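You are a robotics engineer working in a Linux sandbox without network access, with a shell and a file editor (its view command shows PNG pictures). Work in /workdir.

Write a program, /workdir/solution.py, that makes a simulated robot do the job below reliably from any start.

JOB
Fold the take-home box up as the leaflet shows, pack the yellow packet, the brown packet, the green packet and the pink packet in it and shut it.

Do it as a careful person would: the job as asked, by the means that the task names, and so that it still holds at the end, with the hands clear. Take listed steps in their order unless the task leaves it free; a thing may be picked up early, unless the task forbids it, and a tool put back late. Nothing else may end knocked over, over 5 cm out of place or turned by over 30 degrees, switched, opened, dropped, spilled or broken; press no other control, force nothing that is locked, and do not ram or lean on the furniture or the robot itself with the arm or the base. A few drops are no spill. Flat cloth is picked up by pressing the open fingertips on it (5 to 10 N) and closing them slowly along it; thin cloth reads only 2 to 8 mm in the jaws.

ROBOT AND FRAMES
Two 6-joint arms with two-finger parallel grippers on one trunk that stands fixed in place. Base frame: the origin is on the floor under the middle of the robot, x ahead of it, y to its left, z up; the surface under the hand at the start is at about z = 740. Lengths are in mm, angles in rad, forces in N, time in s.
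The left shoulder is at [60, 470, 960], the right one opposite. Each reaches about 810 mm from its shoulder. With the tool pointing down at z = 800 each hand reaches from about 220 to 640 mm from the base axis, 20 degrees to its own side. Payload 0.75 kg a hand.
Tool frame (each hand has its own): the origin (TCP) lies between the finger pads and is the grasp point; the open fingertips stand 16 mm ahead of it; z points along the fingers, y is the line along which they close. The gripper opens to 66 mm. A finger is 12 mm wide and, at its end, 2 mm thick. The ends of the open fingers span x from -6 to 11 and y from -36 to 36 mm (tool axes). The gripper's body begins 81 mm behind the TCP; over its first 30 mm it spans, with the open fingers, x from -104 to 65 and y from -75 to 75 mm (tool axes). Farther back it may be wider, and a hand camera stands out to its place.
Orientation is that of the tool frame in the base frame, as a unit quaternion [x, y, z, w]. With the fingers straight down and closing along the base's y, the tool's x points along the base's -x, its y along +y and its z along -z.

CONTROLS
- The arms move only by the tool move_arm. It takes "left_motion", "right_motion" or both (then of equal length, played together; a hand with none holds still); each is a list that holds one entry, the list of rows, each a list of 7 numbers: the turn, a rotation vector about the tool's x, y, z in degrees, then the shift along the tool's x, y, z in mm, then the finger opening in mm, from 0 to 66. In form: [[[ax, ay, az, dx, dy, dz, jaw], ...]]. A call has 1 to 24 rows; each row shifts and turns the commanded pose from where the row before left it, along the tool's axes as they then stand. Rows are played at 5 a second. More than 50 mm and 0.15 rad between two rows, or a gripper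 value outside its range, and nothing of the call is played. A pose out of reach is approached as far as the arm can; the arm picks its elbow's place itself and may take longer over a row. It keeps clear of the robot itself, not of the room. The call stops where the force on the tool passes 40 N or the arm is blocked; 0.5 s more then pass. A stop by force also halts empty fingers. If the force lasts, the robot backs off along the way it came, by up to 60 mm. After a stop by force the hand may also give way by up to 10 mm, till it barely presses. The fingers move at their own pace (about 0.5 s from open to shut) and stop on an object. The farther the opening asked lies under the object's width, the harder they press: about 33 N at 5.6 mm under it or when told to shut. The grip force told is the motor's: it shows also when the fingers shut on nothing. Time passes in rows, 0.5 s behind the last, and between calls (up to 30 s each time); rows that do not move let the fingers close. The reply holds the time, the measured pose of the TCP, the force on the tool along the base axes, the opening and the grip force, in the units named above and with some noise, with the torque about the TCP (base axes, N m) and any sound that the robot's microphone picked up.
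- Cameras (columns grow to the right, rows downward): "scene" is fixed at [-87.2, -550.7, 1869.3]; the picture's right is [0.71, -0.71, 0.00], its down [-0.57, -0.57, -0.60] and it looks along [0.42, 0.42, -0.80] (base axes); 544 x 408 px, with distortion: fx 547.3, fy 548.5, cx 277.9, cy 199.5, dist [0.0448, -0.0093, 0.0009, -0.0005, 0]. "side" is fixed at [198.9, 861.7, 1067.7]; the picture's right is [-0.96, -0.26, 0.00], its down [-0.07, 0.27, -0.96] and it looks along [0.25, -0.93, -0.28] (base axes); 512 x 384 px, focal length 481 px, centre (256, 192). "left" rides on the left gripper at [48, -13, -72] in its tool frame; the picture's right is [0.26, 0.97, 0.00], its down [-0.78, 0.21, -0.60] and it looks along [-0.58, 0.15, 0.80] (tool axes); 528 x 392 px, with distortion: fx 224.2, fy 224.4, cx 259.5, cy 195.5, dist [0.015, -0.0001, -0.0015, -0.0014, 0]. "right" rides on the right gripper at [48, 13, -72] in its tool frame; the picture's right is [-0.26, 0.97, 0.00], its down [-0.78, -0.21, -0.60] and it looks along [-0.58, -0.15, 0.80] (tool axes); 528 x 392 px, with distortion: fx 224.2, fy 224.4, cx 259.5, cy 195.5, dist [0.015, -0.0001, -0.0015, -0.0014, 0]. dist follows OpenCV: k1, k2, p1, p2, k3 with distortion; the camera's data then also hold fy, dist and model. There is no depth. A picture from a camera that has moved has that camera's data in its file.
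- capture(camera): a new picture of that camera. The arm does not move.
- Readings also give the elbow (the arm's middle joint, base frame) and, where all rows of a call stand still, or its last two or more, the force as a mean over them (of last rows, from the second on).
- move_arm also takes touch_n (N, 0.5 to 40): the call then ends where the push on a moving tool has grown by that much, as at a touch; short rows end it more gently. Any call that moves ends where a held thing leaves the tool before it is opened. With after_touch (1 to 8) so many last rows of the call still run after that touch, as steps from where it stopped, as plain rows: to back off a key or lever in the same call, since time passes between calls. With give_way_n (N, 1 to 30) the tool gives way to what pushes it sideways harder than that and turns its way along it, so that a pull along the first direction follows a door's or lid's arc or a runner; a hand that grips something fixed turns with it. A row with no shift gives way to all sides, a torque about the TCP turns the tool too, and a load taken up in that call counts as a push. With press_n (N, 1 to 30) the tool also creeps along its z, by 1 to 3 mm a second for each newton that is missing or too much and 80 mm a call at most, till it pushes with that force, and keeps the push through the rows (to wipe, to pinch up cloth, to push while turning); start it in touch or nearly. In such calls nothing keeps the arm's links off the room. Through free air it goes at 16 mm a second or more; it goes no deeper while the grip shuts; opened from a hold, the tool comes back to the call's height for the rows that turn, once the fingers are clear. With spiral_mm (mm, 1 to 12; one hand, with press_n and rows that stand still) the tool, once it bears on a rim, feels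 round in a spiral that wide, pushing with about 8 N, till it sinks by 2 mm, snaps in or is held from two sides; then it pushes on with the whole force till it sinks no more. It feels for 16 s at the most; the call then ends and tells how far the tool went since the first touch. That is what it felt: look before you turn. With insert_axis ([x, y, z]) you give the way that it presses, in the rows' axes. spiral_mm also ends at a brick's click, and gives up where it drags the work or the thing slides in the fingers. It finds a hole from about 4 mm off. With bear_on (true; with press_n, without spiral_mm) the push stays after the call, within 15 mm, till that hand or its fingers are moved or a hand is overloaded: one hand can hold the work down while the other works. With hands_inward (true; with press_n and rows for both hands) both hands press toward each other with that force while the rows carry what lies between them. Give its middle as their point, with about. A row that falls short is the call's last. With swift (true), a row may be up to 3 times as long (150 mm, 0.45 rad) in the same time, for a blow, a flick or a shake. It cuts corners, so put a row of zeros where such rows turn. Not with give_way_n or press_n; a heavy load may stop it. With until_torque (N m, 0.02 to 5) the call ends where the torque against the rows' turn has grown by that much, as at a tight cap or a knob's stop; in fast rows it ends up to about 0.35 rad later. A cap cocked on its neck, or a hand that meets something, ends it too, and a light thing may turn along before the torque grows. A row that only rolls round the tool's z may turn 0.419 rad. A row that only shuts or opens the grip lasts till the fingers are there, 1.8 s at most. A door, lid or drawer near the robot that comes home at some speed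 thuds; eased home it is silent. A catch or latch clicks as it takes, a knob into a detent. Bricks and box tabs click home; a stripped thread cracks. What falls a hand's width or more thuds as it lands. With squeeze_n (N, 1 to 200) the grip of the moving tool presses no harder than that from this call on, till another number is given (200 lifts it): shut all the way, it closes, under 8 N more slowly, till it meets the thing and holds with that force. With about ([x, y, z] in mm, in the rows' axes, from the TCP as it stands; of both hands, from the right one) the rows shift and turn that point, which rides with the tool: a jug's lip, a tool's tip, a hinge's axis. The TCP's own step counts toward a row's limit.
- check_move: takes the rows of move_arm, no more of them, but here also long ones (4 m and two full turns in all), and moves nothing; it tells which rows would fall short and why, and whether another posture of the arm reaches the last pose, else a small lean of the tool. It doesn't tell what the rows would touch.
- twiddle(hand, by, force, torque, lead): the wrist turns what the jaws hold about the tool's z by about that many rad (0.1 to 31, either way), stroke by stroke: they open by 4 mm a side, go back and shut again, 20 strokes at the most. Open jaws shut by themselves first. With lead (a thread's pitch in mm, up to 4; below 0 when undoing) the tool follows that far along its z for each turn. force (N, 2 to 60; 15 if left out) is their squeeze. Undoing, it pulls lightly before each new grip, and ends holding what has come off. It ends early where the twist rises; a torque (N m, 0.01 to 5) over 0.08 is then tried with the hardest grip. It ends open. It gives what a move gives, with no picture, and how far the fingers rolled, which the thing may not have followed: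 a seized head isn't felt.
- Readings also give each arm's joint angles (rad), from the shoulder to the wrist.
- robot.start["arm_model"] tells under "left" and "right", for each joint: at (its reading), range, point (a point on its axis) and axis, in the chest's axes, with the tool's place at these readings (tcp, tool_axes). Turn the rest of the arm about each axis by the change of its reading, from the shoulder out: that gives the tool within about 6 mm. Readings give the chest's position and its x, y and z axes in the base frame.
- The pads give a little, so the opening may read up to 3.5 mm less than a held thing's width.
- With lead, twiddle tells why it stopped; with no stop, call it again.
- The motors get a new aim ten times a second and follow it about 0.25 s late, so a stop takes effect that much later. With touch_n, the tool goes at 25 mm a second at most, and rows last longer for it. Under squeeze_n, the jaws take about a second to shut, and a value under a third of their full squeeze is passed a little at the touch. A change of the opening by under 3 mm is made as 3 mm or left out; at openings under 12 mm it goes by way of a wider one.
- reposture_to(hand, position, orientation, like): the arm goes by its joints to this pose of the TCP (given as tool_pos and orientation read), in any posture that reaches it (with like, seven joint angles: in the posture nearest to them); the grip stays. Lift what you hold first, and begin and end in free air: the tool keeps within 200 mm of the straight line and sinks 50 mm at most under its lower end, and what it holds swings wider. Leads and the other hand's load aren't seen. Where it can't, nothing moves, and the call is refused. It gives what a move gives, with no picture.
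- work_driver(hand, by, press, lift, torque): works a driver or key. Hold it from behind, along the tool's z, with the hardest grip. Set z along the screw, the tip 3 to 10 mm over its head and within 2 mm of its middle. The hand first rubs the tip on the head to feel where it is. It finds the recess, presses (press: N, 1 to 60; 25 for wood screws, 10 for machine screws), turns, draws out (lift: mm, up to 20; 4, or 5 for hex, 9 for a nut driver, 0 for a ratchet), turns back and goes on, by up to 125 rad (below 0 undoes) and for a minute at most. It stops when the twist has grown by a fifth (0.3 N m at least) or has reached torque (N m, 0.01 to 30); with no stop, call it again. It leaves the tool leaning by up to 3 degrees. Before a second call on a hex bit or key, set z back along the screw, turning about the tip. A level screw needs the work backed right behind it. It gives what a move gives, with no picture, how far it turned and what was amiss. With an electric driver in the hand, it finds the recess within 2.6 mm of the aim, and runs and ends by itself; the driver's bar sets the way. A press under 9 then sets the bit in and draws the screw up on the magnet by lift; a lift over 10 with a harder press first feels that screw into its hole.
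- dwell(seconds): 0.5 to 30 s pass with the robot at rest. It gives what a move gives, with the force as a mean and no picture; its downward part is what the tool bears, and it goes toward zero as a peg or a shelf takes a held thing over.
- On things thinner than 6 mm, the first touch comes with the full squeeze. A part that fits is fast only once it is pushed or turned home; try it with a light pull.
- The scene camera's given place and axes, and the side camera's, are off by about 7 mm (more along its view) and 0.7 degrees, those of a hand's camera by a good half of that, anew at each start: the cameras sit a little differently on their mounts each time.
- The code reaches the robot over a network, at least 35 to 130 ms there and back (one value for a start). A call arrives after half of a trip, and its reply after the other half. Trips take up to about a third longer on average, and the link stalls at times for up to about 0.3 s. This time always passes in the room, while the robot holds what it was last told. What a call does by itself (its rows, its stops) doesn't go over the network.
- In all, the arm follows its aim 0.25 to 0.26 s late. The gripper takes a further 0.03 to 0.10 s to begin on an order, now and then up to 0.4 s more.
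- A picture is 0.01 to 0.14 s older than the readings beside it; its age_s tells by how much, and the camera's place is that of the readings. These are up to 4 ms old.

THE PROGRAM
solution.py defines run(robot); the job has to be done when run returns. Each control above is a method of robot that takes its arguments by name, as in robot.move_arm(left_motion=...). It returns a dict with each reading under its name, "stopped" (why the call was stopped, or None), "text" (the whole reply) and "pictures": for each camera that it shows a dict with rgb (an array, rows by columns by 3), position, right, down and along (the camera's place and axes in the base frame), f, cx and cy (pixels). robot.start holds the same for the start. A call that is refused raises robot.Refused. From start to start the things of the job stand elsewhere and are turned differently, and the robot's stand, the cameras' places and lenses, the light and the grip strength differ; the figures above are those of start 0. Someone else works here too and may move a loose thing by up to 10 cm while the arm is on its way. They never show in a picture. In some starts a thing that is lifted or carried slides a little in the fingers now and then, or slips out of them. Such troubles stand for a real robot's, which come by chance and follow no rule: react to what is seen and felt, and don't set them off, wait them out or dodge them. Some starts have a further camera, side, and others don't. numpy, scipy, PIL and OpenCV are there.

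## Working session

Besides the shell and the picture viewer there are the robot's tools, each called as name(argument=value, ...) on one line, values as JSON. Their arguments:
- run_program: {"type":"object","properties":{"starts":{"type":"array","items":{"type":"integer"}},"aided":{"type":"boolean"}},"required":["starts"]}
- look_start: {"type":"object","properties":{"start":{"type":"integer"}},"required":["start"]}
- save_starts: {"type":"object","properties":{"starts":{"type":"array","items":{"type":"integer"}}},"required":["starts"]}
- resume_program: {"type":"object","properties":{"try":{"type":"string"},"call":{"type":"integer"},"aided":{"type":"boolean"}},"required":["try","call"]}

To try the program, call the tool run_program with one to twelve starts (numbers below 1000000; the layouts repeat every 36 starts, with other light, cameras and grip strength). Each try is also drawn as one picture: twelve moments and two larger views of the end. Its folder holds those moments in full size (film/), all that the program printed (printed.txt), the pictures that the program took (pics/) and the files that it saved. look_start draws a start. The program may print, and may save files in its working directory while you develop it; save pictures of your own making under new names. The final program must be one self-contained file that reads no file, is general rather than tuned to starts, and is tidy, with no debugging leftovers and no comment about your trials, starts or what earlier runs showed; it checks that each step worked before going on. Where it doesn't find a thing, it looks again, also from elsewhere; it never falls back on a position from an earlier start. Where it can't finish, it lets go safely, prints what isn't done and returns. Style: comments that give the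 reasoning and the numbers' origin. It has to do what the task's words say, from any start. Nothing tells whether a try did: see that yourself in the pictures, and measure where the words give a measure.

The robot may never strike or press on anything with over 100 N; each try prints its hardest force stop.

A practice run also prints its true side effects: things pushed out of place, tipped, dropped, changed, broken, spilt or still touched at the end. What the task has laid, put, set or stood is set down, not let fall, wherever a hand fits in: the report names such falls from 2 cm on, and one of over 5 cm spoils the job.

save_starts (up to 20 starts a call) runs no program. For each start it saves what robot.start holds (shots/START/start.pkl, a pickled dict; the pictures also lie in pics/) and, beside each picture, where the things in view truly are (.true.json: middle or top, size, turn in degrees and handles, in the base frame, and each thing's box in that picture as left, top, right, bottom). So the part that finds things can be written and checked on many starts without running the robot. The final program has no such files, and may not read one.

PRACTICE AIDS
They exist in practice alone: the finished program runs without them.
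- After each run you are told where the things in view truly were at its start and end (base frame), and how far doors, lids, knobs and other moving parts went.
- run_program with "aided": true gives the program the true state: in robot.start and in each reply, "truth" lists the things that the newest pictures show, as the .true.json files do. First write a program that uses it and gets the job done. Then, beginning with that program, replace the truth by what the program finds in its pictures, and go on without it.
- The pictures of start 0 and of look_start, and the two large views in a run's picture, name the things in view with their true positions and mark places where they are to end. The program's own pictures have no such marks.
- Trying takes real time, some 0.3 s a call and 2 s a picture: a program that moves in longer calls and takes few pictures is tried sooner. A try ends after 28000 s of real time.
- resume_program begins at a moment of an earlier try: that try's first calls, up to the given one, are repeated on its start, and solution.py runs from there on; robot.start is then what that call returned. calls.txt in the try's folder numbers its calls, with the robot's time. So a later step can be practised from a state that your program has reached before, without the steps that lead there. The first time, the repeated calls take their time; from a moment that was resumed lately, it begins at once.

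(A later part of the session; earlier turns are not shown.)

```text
truly, parts that move: take-home box left back ear turns from 90 (shut) to 0 (open) degrees: 0 at the start, -74.7 to 150 on the way, 89.3 at the end; take-home box left side turns from 90 (shut) to 0 (open) degrees: -0 at the start, -0.3 to 159.6 on the way, 89.6 at the end; take-home box back wall turns from 90 (shut) to 0 (open) degrees: -0.1 at the start, -0.6 to 90.6 on the way, 87.2 at the end; take-home box left lid wing turns from 90 (shut) to 0 (open) degrees: 0 at the start, -1.7 to 161 on the way, 89.3 at the end; take-home box left front ear turns from 90 (shut) to 0 (open) degrees: -0 at the start, -74.7 to 150.1 on the way, 89.5 at the end; take-home box lid turns from 90 (shut) to 0 (open) degrees: 0.1 at the start, -0.5 to 95.2 on the way, 95.1 at the end; take-home box front wall turns from 90 (shut) to 0 (open) degrees: -0 at the start, -0 to 90.7 on the way, 89.3 at the end; take-home box wall top turns from 90 (shut) to 0 (open) degrees: 0 at the start, 0 to 98.3 on the way, 88.4 at the end
The box is folded, packed and shut.

start 7274: the program ran to its end; ended at 1123 s after 647 calls; force stops 0; side effects: none; picture: runs/110_start7274/film.png
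truly, at the start (base frame, mm): take-home box middle [465.0, 202.0, 741.0], turned 9.0 degrees; packet middle [291.0, -172.0, 752.0], turned -93.0 degrees; take-home box inside top [465.0, 203.0, 743.0], turned 9.0 degrees; packet middle [395.0, -141.0, 752.0], turned 58.0 degrees; packet middle [484.0, -113.0, 752.0], turned -85.0 degrees; packet middle [620.0, -206.0, 752.0], turned -23.0 degrees; take-home box left side middle [353.0, 185.0, 741.0], turned to 0.0 degrees (shut 90.0, open 0.0); take-home box left front ear middle [370.0, 76.0, 741.0], turned to -0.0 degrees (shut 90.0, open 0.0); take-home box front wall middle [481.0, 94.0, 741.0], turned to -0.0 degrees (shut 90.0, open 0.0); take-home box wall top middle [485.0, 70.0, 741.0], turned to -0.0 degrees (shut 90.0, open 0.0); take-home box inner wall middle [489.0, 46.0, 741.0], turned to 0.0 degrees (shut 90.0, open 0.0); take-home box left back ear middle [338.0, 291.0, 741.0], turned to 0.0 degrees (shut 90.0, open 0.0); take-home box back wall middle [449.0, 309.0, 741.0], turned to -0.0 degrees (shut 90.0, open 0.0); take-home box right side middle [577.0, 218.0, 741.0], turned to 0.0 degrees (shut 90.0, open 0.0); take-home box right front ear middle [593.0, 109.0, 741.0], turned to -0.0 degrees (shut 90.0, open 0.0); take-home box right back ear middle [561.0, 325.0, 741.0], turned to 0.0 degrees (shut 90.0, open 0.0)
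truly, at the end (base frame, mm): take-home box middle [398.0, -79.0, 741.0], turned 2.0 degrees; packet middle [456.0, -69.0, 755.0], turned 92.0 degrees; take-home box inside top [398.0, -77.0, 743.0], turned 2.0 degrees; packet middle [416.0, -77.0, 755.0], turned 92.0 degrees; packet middle [381.0, -74.0, 755.0], turned 92.0 degrees; packet middle [344.0, -69.0, 755.0], turned -88.0 degrees; take-home box wall top middle [401.0, -162.0, 785.0], turned to 86.9 degrees (shut 90.0, open 0.0); take-home box front wall middle [401.0, -166.0, 763.0], turned to 89.3 degrees (shut 90.0, open 0.0); take-home box inner wall middle [401.0, -158.0, 764.0], turned to 92.2 degrees (shut 90.0, open 0.0); take-home box lid flap middle [401.0, -154.0, 761.0], turned to 84.5 degrees (shut 90.0, open 0.0); take-home box right front ear middle [466.0, -160.0, 763.0], turned to 89.5 degrees (shut 90.0, open 0.0); take-home box left front ear middle [337.0, -164.0, 763.0], turned to 89.5 degrees (shut 90.0, open 0.0); take-home box lid middle [398.0, -72.0, 781.0], turned to 95.1 degrees (shut 90.0, open 0.0); take-home box right side middle [490.0, -76.0, 763.0], turned to 90.2 degrees (shut 90.0, open 0.0); take-home box right lid wing middle [483.0, -71.0, 765.0], turned to 97.1 degrees (shut 90.0, open 0.0); take-home box left side middle [307.0, -82.0, 763.0], turned to 89.7 degrees (shut 90.0, open 0.0)
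truly, parts that move: take-home box left side turns from 90 (shut) to 0 (open) degrees: 0 at the start, 0 to 158.6 on the way, 89.7 at the end; take-home box left front ear turns from 90 (shut) to 0 (open) degrees: -0 at the start, -71.6 to 150.8 on the way, 89.5 at the end; take-home box front wall turns from 90 (shut) to 0 (open) degrees: -0 at the start, -0 to 90.7 on the way, 89.3 at the end; take-home box wall top turns from 90 (shut) to 0 (open) degrees: -0 at the start, -0 to 98.3 on the way, 86.9 at the end; take-home box inner wall turns from 90 (shut) to 0 (open) degrees: 0 at the start, 0 to 108.5 on the way, 92.2 at the end; take-home box left back ear turns from 90 (shut) to 0 (open) degrees: 0 at the start, -71.6 to 151.1 on the way, 89.3 at the end; take-home box back wall turns from 90 (shut) to 0 (open) degrees: -0 at the start, -1.2 to 90.6 on the way, 87.2 at the end; take-home box right side turns from 90 (shut) to 0 (open) degrees: 0 at the start, 0 to 160.6 on the way, 90.2 at the end
The box is folded, packed and shut.

start 7276: the program ran to its end; ended at 1040 s after 607 calls; force stops 0; side effects: none; picture: runs/110_start7276/film.png
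truly, at the start (base frame, mm): take-home box middle [410.0, 18.0, 741.0], turned -13.0 degrees; packet middle [335.0, -197.0, 752.0], turned -43.0 degrees; take-home box inside top [411.0, 20.0, 743.0], turned -13.0 degrees; packet middle [651.0, -268.0, 752.0], turned 81.0 degrees; packet middle [486.0, -258.0, 752.0], turned 91.0 degrees; packet middle [561.0, -261.0, 752.0], turned -85.0 degrees; take-home box left side middle [300.0, 43.0, 741.0], turned to 0.0 degrees (shut 90.0, open 0.0); take-home box left back ear middle [324.0, 148.0, 741.0], turned to 0.0 degrees (shut 90.0, open 0.0); take-home box back wall middle [434.0, 123.0, 741.0], turned to -0.0 degrees (shut 90.0, open 0.0); take-home box left front ear middle [276.0, -65.0, 741.0], turned to -0.0 degrees (shut 90.0, open 0.0); take-home box front wall middle [386.0, -88.0, 741.0], turned to -0.0 degrees (shut 90.0, open 0.0); take-home box wall top middle [381.0, -112.0, 741.0], turned to -0.0 degrees (shut 90.0, open 0.0); take-home box right side middle [521.0, -7.0, 741.0], turned to 0.0 degrees (shut 90.0, open 0.0); take-home box left lid wing middle [357.0, 250.0, 741.0], turned to 0.0 degrees (shut 90.0, open 0.0); take-home box lid middle [457.0, 224.0, 741.0], turned to 0.0 degrees (shut 90.0, open 0.0); take-home box right back ear middle [544.0, 98.0, 741.0], turned to 0.0 degrees (shut 90.0, open 0.0)
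truly, at the end (base frame, mm): take-home box middle [395.0, -83.0, 741.0], turned -2.0 degrees; packet middle [459.0, -80.0, 755.0], turned -92.0 degrees; take-home box inside top [396.0, -81.0, 743.0], turned -2.0 degrees; packet middle [416.0, -68.0, 755.0], turned 94.0 degrees; packet middle [379.0, -75.0, 755.0], turned 88.0 degrees; packet middle [339.0, -78.0, 755.0], turned -92.0 degrees; take-home box wall top middle [392.0, -167.0, 785.0], turned to 86.4 degrees (shut 90.0, open 0.0); take-home box front wall middle [392.0, -170.0, 763.0], turned to 89.3 degrees (shut 90.0, open 0.0); take-home box inner wall middle [392.0, -163.0, 764.0], turned to 92.7 degrees (shut 90.0, open 0.0); take-home box right front ear middle [456.0, -169.0, 763.0], turned to 89.5 degrees (shut 90.0, open 0.0); take-home box lid flap middle [393.0, -158.0, 761.0], turned to 84.5 degrees (shut 90.0, open 0.0); take-home box left front ear middle [328.0, -164.0, 763.0], turned to 89.5 degrees (shut 90.0, open 0.0); take-home box lid middle [396.0, -76.0, 781.0], turned to 95.1 degrees (shut 90.0, open 0.0); take-home box right side middle [487.0, -87.0, 763.0], turned to 90.1 degrees (shut 90.0, open 0.0); take-home box right lid wing middle [481.0, -82.0, 765.0], turned to 95.7 degrees (shut 90.0, open 0.0); take-home box left side middle [304.0, -80.0, 763.0], turned to 90.0 degrees (shut 90.0, open 0.0)
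truly, parts that move: take-home box left side turns from 90 (shut) to 0 (open) degrees: 0 at the start, 0 to 158.3 on the way, 90 at the end; take-home box left back ear turns from 90 (shut) to 0 (open) degrees: 0 at the start, -70.4 to 150.7 on the way, 89.4 at the end; take-home box back wall turns from 90 (shut) to 0 (open) degrees: -0 at the start, -1.1 to 90.6 on the way, 87.2 at the end; take-home box left front ear turns from 90 (shut) to 0 (open) degrees: -0 at the start, -70.5 to 148.9 on the way, 89.5 at the end; take-home box front wall turns from 90 (shut) to 0 (open) degrees: -0 at the start, -0 to 90.9 on the way, 89.3 at the end; take-home box wall top turns from 90 (shut) to 0 (open) degrees: -0 at the start, -0 to 98.4 on the way, 86.4 at the end; take-home box right side turns from 90 (shut) to 0 (open) degrees: 0 at the start, 0 to 160.3 on the way, 90.1 at the end; take-home box left lid wing turns from 90 (shut) to 0 (open) degrees: 0 at the start, 0 to 157.3 on the way, 87.7 at the end
The box is folded, packed and shut.

start 7278: the program ran to its end; ended at 1109 s after 646 calls; force stops 0; side effects: none; picture: runs/110_start7278/film.png
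truly, at the start (base frame, mm): take-home box middle [509.0, 229.0, 742.0], turned 21.0 degrees; packet middle [388.0, -196.0, 752.0], turned -103.0 degrees; take-home box inside top [508.0, 231.0, 743.0], turned 21.0 degrees; packet middle [523.0, -49.0, 752.0], turned 44.0 degrees; packet middle [661.0, -213.0, 752.0], turned 104.0 degrees; packet middle [515.0, -179.0, 752.0], turned -34.0 degrees; take-home box left side middle [403.0, 190.0, 742.0], turned to -0.0 degrees (shut 90.0, open 0.0); take-home box left front ear middle [441.0, 87.0, 742.0], turned to -0.0 degrees (shut 90.0, open 0.0); take-home box left back ear middle [365.0, 291.0, 742.0], turned to 0.0 degrees (shut 90.0, open 0.0); take-home box front wall middle [547.0, 128.0, 742.0], turned to -0.0 degrees (shut 90.0, open 0.0); take-home box inner wall middle [564.0, 82.0, 742.0], turned to 0.0 degrees (shut 90.0, open 0.0); take-home box wall top middle [555.0, 105.0, 742.0], turned to 0.0 degrees (shut 90.0, open 0.0); take-home box left lid wing middle [337.0, 394.0, 741.0], turned to 0.0 degrees (shut 90.0, open 0.0); take-home box back wall middle [471.0, 331.0, 742.0], turned to -0.1 degrees (shut 90.0, open 0.0)
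truly, at the end (base frame, mm): take-home box middle [396.0, -84.0, 741.0], turned 1.0 degrees; packet middle [456.0, -74.0, 755.0], turned -89.0 degrees; take-home box inside top [396.0, -82.0, 743.0], turned 1.0 degrees; packet middle [425.0, -78.0, 755.0], turned 91.0 degrees; packet middle [382.0, -80.0, 755.0], turned 96.0 degrees; packet middle [341.0, -78.0, 755.0], turned -90.0 degrees; take-home box wall top middle [398.0, -167.0, 784.0], turned to 91.6 degrees (shut 90.0, open 0.0); take-home box front wall middle [398.0, -171.0, 763.0], turned to 89.4 degrees (shut 90.0, open 0.0); take-home box inner wall middle [398.0, -164.0, 763.0], turned to 89.0 degrees (shut 90.0, open 0.0); take-home box right front ear middle [462.0, -166.0, 763.0], turned to 89.5 degrees (shut 90.0, open 0.0); take-home box lid flap middle [397.0, -160.0, 761.0], turned to 82.6 degrees (shut 90.0, open 0.0); take-home box left front ear middle [333.0, -168.0, 763.0], turned to 89.5 degrees (shut 90.0, open 0.0); take-home box lid middle [396.0, -77.0, 781.0], turned to 95.1 degrees (shut 90.0, open 0.0); take-home box right side middle [488.0, -82.0, 763.0], turned to 89.7 degrees (shut 90.0, open 0.0); take-home box right lid wing middle [483.0, -78.0, 765.0], turned to 91.7 degrees (shut 90.0, open 0.0); take-home box left side middle [305.0, -85.0, 763.0], turned to 89.6 degrees (shut 90.0, open 0.0)
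truly, parts that move: take-home box left side turns from 90 (shut) to 0 (open) degrees: -0 at the start, -0 to 158.6 on the way, 89.6 at the end; take-home box left front ear turns from 90 (shut) to 0 (open) degrees: -0 at the start, -71.6 to 150.2 on the way, 89.5 at the end; take-home box left back ear turns from 90 (shut) to 0 (open) degrees: 0 at the start, -71.6 to 149.9 on the way, 89.3 at the end; take-home box front wall turns from 90 (shut) to 0 (open) degrees: -0 at the start, -0 to 90.6 on the way, 89.4 at the end; take-home box inner wall turns from 90 (shut) to 0 (open) degrees: 0 at the start, 0 to 109.9 on the way, 89 at the end; take-home box wall top turns from 90 (shut) to 0 (open) degrees: 0 at the start, 0 to 98.5 on the way, 91.6 at the end; take-home box left lid wing turns from 90 (shut) to 0 (open) degrees: 0 at the start, 0 to 162.1 on the way, 91 at the end; take-home box back wall turns from 90 (shut) to 0 (open) degrees: -0.1 at the start, -0.9 to 90.6 on the way, 87.2 at the end
The box is folded, packed and shut.

start 7282: the program ran to its end; ended at 1119 s after 669 calls; force stops 0; side effects: none; picture: runs/110_start7282/film.png
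truly, at the start (base frame, mm): take-home box middle [476.0, 150.0, 741.0], turned 2.0 degrees; packet middle [381.0, -138.0, 752.0], turned -49.0 degrees; take-home box inside top [476.0, 152.0, 743.0], turned 2.0 degrees; packet middle [709.0, -204.0, 752.0], turned -95.0 degrees; packet middle [573.0, -124.0, 752.0], turned -12.0 degrees; packet middle [599.0, -241.0, 752.0], turned 79.0 degrees; take-home box left front ear middle [368.0, 35.0, 741.0], turned to -0.0 degrees (shut 90.0, open 0.0); take-home box left side middle [363.0, 146.0, 741.0], turned to 0.0 degrees (shut 90.0, open 0.0); take-home box left back ear middle [359.0, 253.0, 741.0], turned to 0.0 degrees (shut 90.0, open 0.0); take-home box front wall middle [480.0, 42.0, 741.0], turned to -0.0 degrees (shut 90.0, open 0.0); take-home box wall top middle [481.0, 17.0, 741.0], turned to -0.0 degrees (shut 90.0, open 0.0); take-home box inner wall middle [482.0, -7.0, 741.0], turned to 0.0 degrees (shut 90.0, open 0.0); take-home box back wall middle [471.0, 259.0, 741.0], turned to -0.0 degrees (shut 90.0, open 0.0); take-home box left lid wing middle [363.0, 360.0, 741.0], turned to 0.0 degrees (shut 90.0, open 0.0); take-home box right front ear middle [593.0, 45.0, 741.0], turned to -0.0 degrees (shut 90.0, open 0.0); take-home box right side middle [589.0, 155.0, 741.0], turned to 0.0 degrees (shut 90.0, open 0.0)
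truly, at the end (base frame, mm): take-home box middle [382.0, -81.0, 741.0], turned -1.0 degrees; packet middle [444.0, -75.0, 755.0], turned -93.0 degrees; take-home box inside top [383.0, -79.0, 743.0], turned -1.0 degrees; packet middle [402.0, -69.0, 755.0], turned -88.0 degrees; packet middle [367.0, -78.0, 755.0], turned 89.0 degrees; packet middle [327.0, -81.0, 755.0], turned 90.0 degrees; take-home box wall top middle [381.0, -164.0, 785.0], turned to 89.1 degrees (shut 90.0, open 0.0); take-home box front wall middle [381.0, -168.0, 763.0], turned to 89.3 degrees (shut 90.0, open 0.0); take-home box right front ear middle [445.0, -165.0, 763.0], turned to 89.5 degrees (shut 90.0, open 0.0); take-home box inner wall middle [381.0, -161.0, 763.0], turned to 90.0 degrees (shut 90.0, open 0.0); take-home box lid flap middle [381.0, -156.0, 761.0], turned to 84.4 degrees (shut 90.0, open 0.0); take-home box left front ear middle [316.0, -163.0, 763.0], turned to 89.5 degrees (shut 90.0, open 0.0); take-home box lid middle [383.0, -74.0, 781.0], turned to 95.1 degrees (shut 90.0, open 0.0); take-home box right side middle [474.0, -82.0, 763.0], turned to 90.2 degrees (shut 90.0, open 0.0); take-home box right lid wing middle [468.0, -77.0, 765.0], turned to 95.2 degrees (shut 90.0, open 0.0); take-home box left side middle [291.0, -79.0, 763.0], turned to 89.6 degrees (shut 90.0, open 0.0)
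truly, parts that move: take-home box left front ear turns from 90 (shut) to 0 (open) degrees: -0 at the start, -71.1 to 150 on the way, 89.5 at the end; take-home box left side turns from 90 (shut) to 0 (open) degrees: 0 at the start, -0.3 to 158.4 on the way, 89.6 at the end; take-home box left back ear turns from 90 (shut) to 0 (open) degrees: 0 at the start, -71 to 151.1 on the way, 89.3 at the end; take-home box front wall turns from 90 (shut) to 0 (open) degrees: -0 at the start, -0.1 to 90.7 on the way, 89.3 at the end; take-home box wall top turns from 90 (shut) to 0 (open) degrees: -0 at the start, -0 to 98.1 on the way, 89.1 at the end; take-home box inner wall turns from 90 (shut) to 0 (open) degrees: 0 at the start, 0 to 109.4 on the way, 90 at the end; take-home box back wall turns from 90 (shut) to 0 (open) degrees: -0 at the start, -0.6 to 90.6 on the way, 87.2 at the end; take-home box left lid wing turns from 90 (shut) to 0 (open) degrees: 0 at the start, -2.8 to 159.8 on the way, 90.3 at the end
Trouble when trying to pack the brown packet: stopped in row 5 (right hand): the held thing left the tool; the commanded pose is now the measured one
The box is folded, packed and shut.

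start 7285: the program ran to its end; ended at 1183 s after 697 calls; force stops 0; side effects: none; picture: runs/110_start7285/film.png
truly, at the start (base frame, mm): take-home box middle [482.0, 165.0, 741.0], turned 11.0 degrees; packet middle [328.0, -241.0, 752.0], turned -99.0 degrees; take-home box inside top [481.0, 167.0, 743.0], turned 11.0 degrees; packet middle [393.0, -147.0, 752.0], turned -96.0 degrees; packet middle [477.0, -147.0, 752.0], turned -84.0 degrees; packet middle [565.0, -108.0, 752.0], turned 103.0 degrees; take-home box left side middle [370.0, 144.0, 741.0], turned to 0.0 degrees (shut 90.0, open 0.0); take-home box left back ear middle [351.0, 250.0, 741.0], turned to 0.0 degrees (shut 90.0, open 0.0); take-home box left front ear middle [391.0, 36.0, 741.0], turned to -0.0 degrees (shut 90.0, open 0.0); take-home box inner wall middle [511.0, 10.0, 741.0], turned to 0.0 degrees (shut 90.0, open 0.0); take-home box wall top middle [507.0, 34.0, 741.0], turned to -0.0 degrees (shut 90.0, open 0.0); take-home box back wall middle [461.0, 271.0, 741.0], turned to -0.0 degrees (shut 90.0, open 0.0); take-home box front wall middle [502.0, 59.0, 741.0], turned to -0.0 degrees (shut 90.0, open 0.0); take-home box left lid wing middle [340.0, 356.0, 741.0], turned to 0.0 degrees (shut 90.0, open 0.0); take-home box lid middle [442.0, 373.0, 741.0], turned to 0.0 degrees (shut 90.0, open 0.0); take-home box right side middle [593.0, 186.0, 741.0], turned to 0.0 degrees (shut 90.0, open 0.0)
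truly, at the end (base frame, mm): take-home box middle [397.0, -77.0, 741.0], turned -1.0 degrees; packet middle [457.0, -71.0, 755.0], turned -90.0 degrees; take-home box inside top [397.0, -75.0, 743.0], turned -1.0 degrees; packet middle [419.0, -69.0, 755.0], turned -91.0 degrees; packet middle [383.0, -73.0, 755.0], turned -90.0 degrees; packet middle [342.0, -74.0, 755.0], turned 90.0 degrees; take-home box wall top middle [397.0, -161.0, 785.0], turned to 88.0 degrees (shut 90.0, open 0.0); take-home box front wall middle [397.0, -164.0, 763.0], turned to 89.3 degrees (shut 90.0, open 0.0); take-home box inner wall middle [397.0, -157.0, 764.0], turned to 91.1 degrees (shut 90.0, open 0.0); take-home box right front ear middle [461.0, -161.0, 763.0], turned to 89.5 degrees (shut 90.0, open 0.0); take-home box lid flap middle [397.0, -152.0, 761.0], turned to 84.4 degrees (shut 90.0, open 0.0); take-home box left front ear middle [332.0, -160.0, 763.0], turned to 89.5 degrees (shut 90.0, open 0.0); take-home box lid middle [398.0, -70.0, 781.0], turned to 95.1 degrees (shut 90.0, open 0.0); take-home box right side middle [489.0, -78.0, 763.0], turned to 89.6 degrees (shut 90.0, open 0.0); take-home box right lid wing middle [485.0, -73.0, 765.0], turned to 88.7 degrees (shut 90.0, open 0.0); take-home box left side middle [306.0, -76.0, 763.0], turned to 89.6 degrees (shut 90.0, open 0.0)
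truly, parts that move: take-home box left side turns from 90 (shut) to 0 (open) degrees: 0 at the start, 0 to 158.6 on the way, 89.6 at the end; take-home box left back ear turns from 90 (shut) to 0 (open) degrees: 0 at the start, -71.4 to 150.7 on the way, 89.3 at the end; take-home box left front ear turns from 90 (shut) to 0 (open) degrees: -0 at the start, -71.4 to 149.3 on the way, 89.5 at the end; take-home box inner wall turns from 90 (shut) to 0 (open) degrees: 0 at the start, 0 to 110.5 on the way, 91.1 at the end; take-home box wall top turns from 90 (shut) to 0 (open) degrees: -0 at the start, -0 to 98.1 on the way, 88 at the end; take-home box back wall turns from 90 (shut) to 0 (open) degrees: -0 at the start, -1.2 to 90.6 on the way, 87.2 at the end; take-home box front wall turns from 90 (shut) to 0 (open) degrees: -0 at the start, -0.1 to 90.7 on the way, 89.3 at the end; take-home box left lid wing turns from 90 (shut) to 0 (open) degrees: 0 at the start, -0.1 to 157 on the way, 88.9 at the end
Trouble when trying to pack the green packet: stopped in row 4 (right hand): the held thing left the tool; the commanded pose is now the measured one
While withdrawing: the green packet is not in the hand
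The box is folded, packed and shut.

start 7288: the program ran to its end; ended at 1035 s after 594 calls; force stops 0; side effects: none; picture: runs/110_start7288/film.png
truly, at the start (base frame, mm): take-home box middle [445.0, 35.0, 741.0], turned -3.0 degrees; packet middle [361.0, -191.0, 754.0], turned -117.0 degrees; take-home box inside top [445.0, 37.0, 743.0], turned -3.0 degrees; packet middle [337.0, -320.0, 752.0], turned 179.0 degrees; packet middle [443.0, -235.0, 752.0], turned -90.0 degrees; packet middle [524.0, -201.0, 752.0], turned -121.0 degrees; take-home box left side middle [332.0, 40.0, 741.0], turned to 0.0 degrees (shut 90.0, open 0.0); take-home box left back ear middle [337.0, 148.0, 741.0], turned to 0.0 degrees (shut 90.0, open 0.0); take-home box back wall middle [450.0, 143.0, 741.0], turned to -0.0 degrees (shut 90.0, open 0.0); take-home box left front ear middle [327.0, -70.0, 741.0], turned to -0.0 degrees (shut 90.0, open 0.0); take-home box front wall middle [440.0, -73.0, 741.0], turned to -0.0 degrees (shut 90.0, open 0.0); take-home box inner wall middle [438.0, -122.0, 741.0], turned to -0.0 degrees (shut 90.0, open 0.0); take-home box left lid wing middle [352.0, 254.0, 741.0], turned to 0.0 degrees (shut 90.0, open 0.0); take-home box wall top middle [439.0, -98.0, 741.0], turned to -0.0 degrees (shut 90.0, open 0.0); take-home box lid middle [455.0, 246.0, 741.0], turned to 0.0 degrees (shut 90.0, open 0.0); take-home box right side middle [558.0, 30.0, 741.0], turned to -0.0 degrees (shut 90.0, open 0.0)
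truly, at the end (base frame, mm): take-home box middle [388.0, -83.0, 741.0], turned 0.0 degrees; packet middle [445.0, -82.0, 755.0], turned -90.0 degrees; take-home box inside top [388.0, -81.0, 743.0], turned 0.0 degrees; packet middle [407.0, -77.0, 755.0], turned -90.0 degrees; packet middle [369.0, -76.0, 755.0], turned -91.0 degrees; packet middle [332.0, -82.0, 755.0], turned -90.0 degrees; take-home box wall top middle [387.0, -167.0, 785.0], turned to 85.1 degrees (shut 90.0, open 0.0); take-home box front wall middle [387.0, -170.0, 763.0], turned to 89.3 degrees (shut 90.0, open 0.0); take-home box inner wall middle [387.0, -163.0, 764.0], turned to 93.9 degrees (shut 90.0, open 0.0); take-home box right front ear middle [452.0, -167.0, 763.0], turned to 89.5 degrees (shut 90.0, open 0.0); take-home box lid flap middle [387.0, -158.0, 761.0], turned to 84.5 degrees (shut 90.0, open 0.0); take-home box left front ear middle [323.0, -166.0, 763.0], turned to 89.5 degrees (shut 90.0, open 0.0); take-home box lid middle [388.0, -76.0, 781.0], turned to 95.1 degrees (shut 90.0, open 0.0); take-home box right side middle [479.0, -84.0, 763.0], turned to 89.6 degrees (shut 90.0, open 0.0); take-home box right lid wing middle [474.0, -79.0, 765.0], turned to 93.3 degrees (shut 90.0, open 0.0); take-home box left side middle [296.0, -82.0, 763.0], turned to 89.8 degrees (shut 90.0, open 0.0)
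truly, parts that move: take-home box left side turns from 90 (shut) to 0 (open) degrees: 0 at the start, 0 to 158.9 on the way, 89.8 at the end; take-home box left back ear turns from 90 (shut) to 0 (open) degrees: 0 at the start, -72.5 to 150.4 on the way, 89.3 at the end; take-home box back wall turns from 90 (shut) to 0 (open) degrees: -0 at the start, -0.7 to 90.6 on the way, 87.2 at the end; take-home box left front ear turns from 90 (shut) to 0 (open) degrees: -0 at the start, -72.5 to 150.4 on the way, 89.5 at the end; take-home box front wall turns from 90 (shut) to 0 (open) degrees: -0 at the start, -0 to 90.6 on the way, 89.3 at the end; take-home box inner wall turns from 90 (shut) to 0 (open) degrees: -0 at the start, -0 to 110.4 on the way, 93.9 at the end; take-home box left lid wing turns from 90 (shut) to 0 (open) degrees: 0 at the start, 0 to 161.2 on the way, 90.8 at the end; take-home box wall top turns from 90 (shut) to 0 (open) degrees: -0 at the start, -0 to 98.1 on the way, 85.1 at the end
The box is folded, packed and shut.

start 7292: the program ran to its end; ended at 1017 s after 572 calls; force stops 0; side effects: none; picture: runs/110_start7292/film.png
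truly, at the start (base frame, mm): take-home box middle [392.0, 44.0, 741.0], turned 4.0 degrees; packet middle [287.0, -279.0, 752.0], turned 111.0 degrees; take-home box inside top [392.0, 46.0, 743.0], turned 4.0 degrees; packet middle [634.0, -286.0, 752.0], turned 125.0 degrees; packet middle [405.0, -251.0, 752.0], turned 139.0 degrees; packet middle [524.0, -243.0, 752.0], turned -102.0 degrees; take-home box left side middle [279.0, 36.0, 741.0], turned to 0.0 degrees (shut 90.0, open 0.0); take-home box left back ear middle [272.0, 144.0, 741.0], turned to 0.0 degrees (shut 90.0, open 0.0); take-home box left front ear middle [287.0, -74.0, 741.0], turned to -0.0 degrees (shut 90.0, open 0.0); take-home box back wall middle [385.0, 152.0, 741.0], turned to -0.0 degrees (shut 90.0, open 0.0); take-home box front wall middle [400.0, -64.0, 741.0], turned to -0.0 degrees (shut 90.0, open 0.0); take-home box wall top middle [401.0, -89.0, 741.0], turned to -0.0 degrees (shut 90.0, open 0.0); take-home box inner wall middle [403.0, -113.0, 741.0], turned to 0.0 degrees (shut 90.0, open 0.0); take-home box left lid wing middle [275.0, 251.0, 741.0], turned to 0.0 degrees (shut 90.0, open 0.0); take-home box right side middle [505.0, 52.0, 741.0], turned to 0.0 degrees (shut 90.0, open 0.0); take-home box lid middle [378.0, 255.0, 741.0], turned to 0.0 degrees (shut 90.0, open 0.0)
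truly, at the end (base frame, mm): take-home box middle [383.0, -76.0, 741.0], turned 1.0 degrees; packet middle [442.0, -72.0, 755.0], turned 92.0 degrees; take-home box inside top [383.0, -75.0, 743.0], turned 1.0 degrees; packet middle [400.0, -69.0, 755.0], turned -88.0 degrees; packet middle [366.0, -68.0, 755.0], turned 90.0 degrees; packet middle [325.0, -74.0, 755.0], turned -89.0 degrees; take-home box wall top middle [384.0, -160.0, 785.0], turned to 88.7 degrees (shut 90.0, open 0.0); take-home box front wall middle [384.0, -163.0, 763.0], turned to 89.3 degrees (shut 90.0, open 0.0); take-home box inner wall middle [384.0, -156.0, 764.0], turned to 90.3 degrees (shut 90.0, open 0.0); take-home box right front ear middle [448.0, -159.0, 763.0], turned to 89.6 degrees (shut 90.0, open 0.0); take-home box lid flap middle [384.0, -152.0, 761.0], turned to 84.4 degrees (shut 90.0, open 0.0); take-home box left front ear middle [320.0, -161.0, 763.0], turned to 89.5 degrees (shut 90.0, open 0.0); take-home box lid middle [382.0, -69.0, 781.0], turned to 95.1 degrees (shut 90.0, open 0.0); take-home box right side middle [474.0, -75.0, 763.0], turned to 90.5 degrees (shut 90.0, open 0.0); take-home box right lid wing middle [469.0, -70.0, 765.0], turned to 92.1 degrees (shut 90.0, open 0.0); take-home box left side middle [291.0, -78.0, 763.0], turned to 89.6 degrees (shut 90.0, open 0.0)
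truly, parts that move: take-home box left side turns from 90 (shut) to 0 (open) degrees: 0 at the start, 0 to 158.7 on the way, 89.6 at the end; take-home box left back ear turns from 90 (shut) to 0 (open) degrees: 0 at the start, -71.6 to 150.6 on the way, 89.3 at the end; take-home box left front ear turns from 90 (shut) to 0 (open) degrees: -0 at the start, -71.7 to 149.7 on the way, 89.5 at the end; take-home box back wall turns from 90 (shut) to 0 (open) degrees: -0 at the start, -1.2 to 90.6 on the way, 87.2 at the end; take-home box front wall turns from 90 (shut) to 0 (open) degrees: -0 at the start, -0 to 90.7 on the way, 89.3 at the end; take-home box wall top turns from 90 (shut) to 0 (open) degrees: -0 at the start, -0 to 98.3 on the way, 88.7 at the end; take-home box inner wall turns from 90 (shut) to 0 (open) degrees: 0 at the start, 0 to 110.8 on the way, 90.3 at the end; take-home box left lid wing turns from 90 (shut) to 0 (open) degrees: 0 at the start, 0 to 157.3 on the way, 87.9 at the end
The box is folded, packed and shut.

start 7298: the program ran to its end; ended at 1089 s after 613 calls; force stops 0; side effects: none; picture: runs/110_start7298/film.png
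truly, at the start (base frame, mm): take-home box middle [354.0, 75.0, 741.0], turned 5.0 degrees; packet middle [329.0, -146.0, 754.0], turned -90.0 degrees; take-home box inside top [353.0, 77.0, 743.0], turned 5.0 degrees; packet middle [383.0, -188.0, 752.0], turned -91.0 degrees; packet middle [438.0, -243.0, 752.0], turned 90.0 degrees; packet middle [558.0, -193.0, 752.0], turned -85.0 degrees; take-home box inner wall middle [368.0, -82.0, 741.0], turned to -0.0 degrees (shut 90.0, open 0.0); take-home box wall top middle [366.0, -58.0, 741.0], turned to -0.0 degrees (shut 90.0, open 0.0); take-home box front wall middle [364.0, -33.0, 741.0], turned to -0.0 degrees (shut 90.0, open 0.0); take-home box left front ear middle [251.0, -45.0, 741.0], turned to -0.0 degrees (shut 90.0, open 0.0); take-home box back wall middle [344.0, 183.0, 741.0], turned to -0.0 degrees (shut 90.0, open 0.0); take-home box right front ear middle [476.0, -25.0, 741.0], turned to -0.0 degrees (shut 90.0, open 0.0); take-home box left side middle [241.0, 64.0, 741.0], turned to 0.0 degrees (shut 90.0, open 0.0); take-home box left back ear middle [231.0, 172.0, 741.0], turned to 0.0 degrees (shut 90.0, open 0.0); take-home box right side middle [466.0, 85.0, 741.0], turned to 0.0 degrees (shut 90.0, open 0.0); take-home box right back ear middle [456.0, 192.0, 741.0], turned to 0.0 degrees (shut 90.0, open 0.0)
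truly, at the end (base frame, mm): take-home box middle [386.0, -81.0, 741.0], turned 1.0 degrees; packet middle [446.0, -72.0, 755.0], turned -90.0 degrees; take-home box inside top [386.0, -80.0, 743.0], turned 1.0 degrees; packet middle [406.0, -81.0, 755.0], turned 90.0 degrees; packet middle [368.0, -75.0, 755.0], turned 89.0 degrees; packet middle [329.0, -75.0, 755.0], turned -90.0 degrees; take-home box wall top middle [388.0, -165.0, 785.0], turned to 86.9 degrees (shut 90.0, open 0.0); take-home box front wall middle [388.0, -168.0, 763.0], turned to 89.3 degrees (shut 90.0, open 0.0); take-home box inner wall middle [387.0, -161.0, 764.0], turned to 92.2 degrees (shut 90.0, open 0.0); take-home box right front ear middle [451.0, -164.0, 762.0], turned to 89.6 degrees (shut 90.0, open 0.0); take-home box lid flap middle [387.0, -156.0, 761.0], turned to 84.4 degrees (shut 90.0, open 0.0); take-home box left front ear middle [323.0, -165.0, 763.0], turned to 89.5 degrees (shut 90.0, open 0.0); take-home box lid middle [386.0, -74.0, 781.0], turned to 95.1 degrees (shut 90.0, open 0.0); take-home box right side middle [478.0, -80.0, 763.0], turned to 91.2 degrees (shut 90.0, open 0.0); take-home box right lid wing middle [473.0, -75.0, 765.0], turned to 91.0 degrees (shut 90.0, open 0.0); take-home box left side middle [295.0, -82.0, 763.0], turned to 89.6 degrees (shut 90.0, open 0.0)
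truly, parts that move: take-home box inner wall turns from 90 (shut) to 0 (open) degrees: -0 at the start, -0 to 108.6 on the way, 92.2 at the end; take-home box wall top turns from 90 (shut) to 0 (open) degrees: -0 at the start, -0 to 98.3 on the way, 86.9 at the end; take-home box front wall turns from 90 (shut) to 0 (open) degrees: -0 at the start, -0 to 90.6 on the way, 89.3 at the end; take-home box left front ear turns from 90 (shut) to 0 (open) degrees: -0 at the start, -74.4 to 150.4 on the way, 89.5 at the end; take-home box back wall turns from 90 (shut) to 0 (open) degrees: -0 at the start, -0.8 to 90.6 on the way, 87.2 at the end; take-home box right front ear turns from 90 (shut) to 0 (open) degrees: -0 at the start, -77.1 to 148.7 on the way, 89.6 at the end; take-home box left side turns from 90 (shut) to 0 (open) degrees: 0 at the start, 0 to 159.5 on the way, 89.6 at the end; take-home box left back ear turns from 90 (shut) to 0 (open) degrees: 0 at the start, -74.4 to 150.5 on the way, 89.3 at the end
The box is folded, packed and shut.

start 7301: the program ran to its end; ended at 1002 s after 584 calls; force stops 0; side effects: none; picture: runs/110_start7301/film.png
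truly, at the start (base frame, mm): take-home box middle [417.0, 67.0, 741.0], turned -11.0 degrees; packet middle [335.0, -285.0, 752.0], turned -65.0 degrees; take-home box inside top [417.0, 69.0, 743.0], turned -11.0 degrees; packet middle [706.0, -198.0, 752.0], turned 88.0 degrees; packet middle [497.0, -137.0, 752.0], turned -179.0 degrees; packet middle [547.0, -225.0, 752.0], turned -144.0 degrees; take-home box back wall middle [437.0, 174.0, 741.0], turned to 0.0 degrees (shut 90.0, open 0.0); take-home box left side middle [305.0, 89.0, 741.0], turned to 0.0 degrees (shut 90.0, open 0.0); take-home box left back ear middle [326.0, 195.0, 741.0], turned to 0.0 degrees (shut 90.0, open 0.0); take-home box inner wall middle [386.0, -87.0, 741.0], turned to 0.0 degrees (shut 90.0, open 0.0); take-home box right side middle [528.0, 46.0, 741.0], turned to 0.0 degrees (shut 90.0, open 0.0); take-home box front wall middle [396.0, -39.0, 741.0], turned to -0.0 degrees (shut 90.0, open 0.0); take-home box right back ear middle [548.0, 151.0, 741.0], turned to 0.0 degrees (shut 90.0, open 0.0); take-home box wall top middle [391.0, -63.0, 741.0], turned to 0.0 degrees (shut 90.0, open 0.0); take-home box left front ear middle [284.0, -19.0, 741.0], turned to -0.0 degrees (shut 90.0, open 0.0); take-home box lid middle [457.0, 275.0, 741.0], turned to 0.0 degrees (shut 90.0, open 0.0)
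truly, at the end (base frame, mm): take-home box middle [399.0, -85.0, 741.0], turned 2.0 degrees; packet middle [457.0, -76.0, 755.0], turned -89.0 degrees; take-home box inside top [399.0, -83.0, 743.0], turned 2.0 degrees; packet middle [419.0, -80.0, 755.0], turned 92.0 degrees; packet middle [382.0, -78.0, 755.0], turned 91.0 degrees; packet middle [342.0, -84.0, 755.0], turned -89.0 degrees; take-home box wall top middle [402.0, -168.0, 785.0], turned to 84.5 degrees (shut 90.0, open 0.0); take-home box front wall middle [402.0, -172.0, 763.0], turned to 89.3 degrees (shut 90.0, open 0.0); take-home box inner wall middle [402.0, -165.0, 764.0], turned to 94.5 degrees (shut 90.0, open 0.0); take-home box right front ear middle [466.0, -166.0, 763.0], turned to 89.5 degrees (shut 90.0, open 0.0); take-home box lid flap middle [402.0, -160.0, 761.0], turned to 84.5 degrees (shut 90.0, open 0.0); take-home box left front ear middle [337.0, -170.0, 763.0], turned to 89.5 degrees (shut 90.0, open 0.0); take-home box lid middle [399.0, -78.0, 781.0], turned to 95.1 degrees (shut 90.0, open 0.0); take-home box right side middle [491.0, -82.0, 763.0], turned to 90.2 degrees (shut 90.0, open 0.0); take-home box right lid wing middle [485.0, -77.0, 765.0], turned to 93.9 degrees (shut 90.0, open 0.0); take-home box left side middle [308.0, -88.0, 763.0], turned to 89.6 degrees (shut 90.0, open 0.0)
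truly, parts that move: take-home box back wall turns from 90 (shut) to 0 (open) degrees: 0 at the start, -1.2 to 90.6 on the way, 87.2 at the end; take-home box left side turns from 90 (shut) to 0 (open) degrees: 0 at the start, 0 to 159.2 on the way, 89.6 at the end; take-home box left back ear turns from 90 (shut) to 0 (open) degrees: 0 at the start, -73.5 to 150.7 on the way, 89.3 at the end; take-home box inner wall turns from 90 (shut) to 0 (open) degrees: 0 at the start, 0 to 110.1 on the way, 94.5 at the end; take-home box right side turns from 90 (shut) to 0 (open) degrees: 0 at the start, 0 to 161.3 on the way, 90.2 at the end; take-home box front wall turns from 90 (shut) to 0 (open) degrees: -0 at the start, -0 to 90.7 on the way, 89.3 at the end; take-home box right back ear turns from 90 (shut) to 0 (open) degrees: 0 at the start, -78 to 148 on the way, 89.4 at the end; take-home box wall top turns from 90 (shut) to 0 (open) degrees: 0 at the start, 0 to 98.3 on the way, 84.5 at the end
The box is folded, packed and shut.
```

```bash
cd /workdir && cp solution.py good_110.py && rm -rf src_110 && cp -r src src_110 && cmp solution.py runs/110_start7301/solution.py && echo same; grep -n -i -E "\btrial|\btry [0-9]|start [0-9]|earlier run|runs? showed|debug|truth|open\(|pickle|TODO|import " solution.py; grep -n "print(" solution.py
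```

```text
same
12:import copy
13:import itertools
14:from collections import Counter, namedtuple
16:import cv2
17:import numpy as np
18:from scipy.optimize import least_squares, minimize
19:from scipy.spatial.transform import Rotation
2538:                print('While withdrawing:', trouble)
2549:                print('While looking again:', trouble)
2566:                print(f'Trouble when trying to {name}: {trouble}')
2576:        print('The box is folded, packed and shut.')
2578:        print(f"Giving up: {reason}. Not done: {', '.join(job.undone())}.")
```

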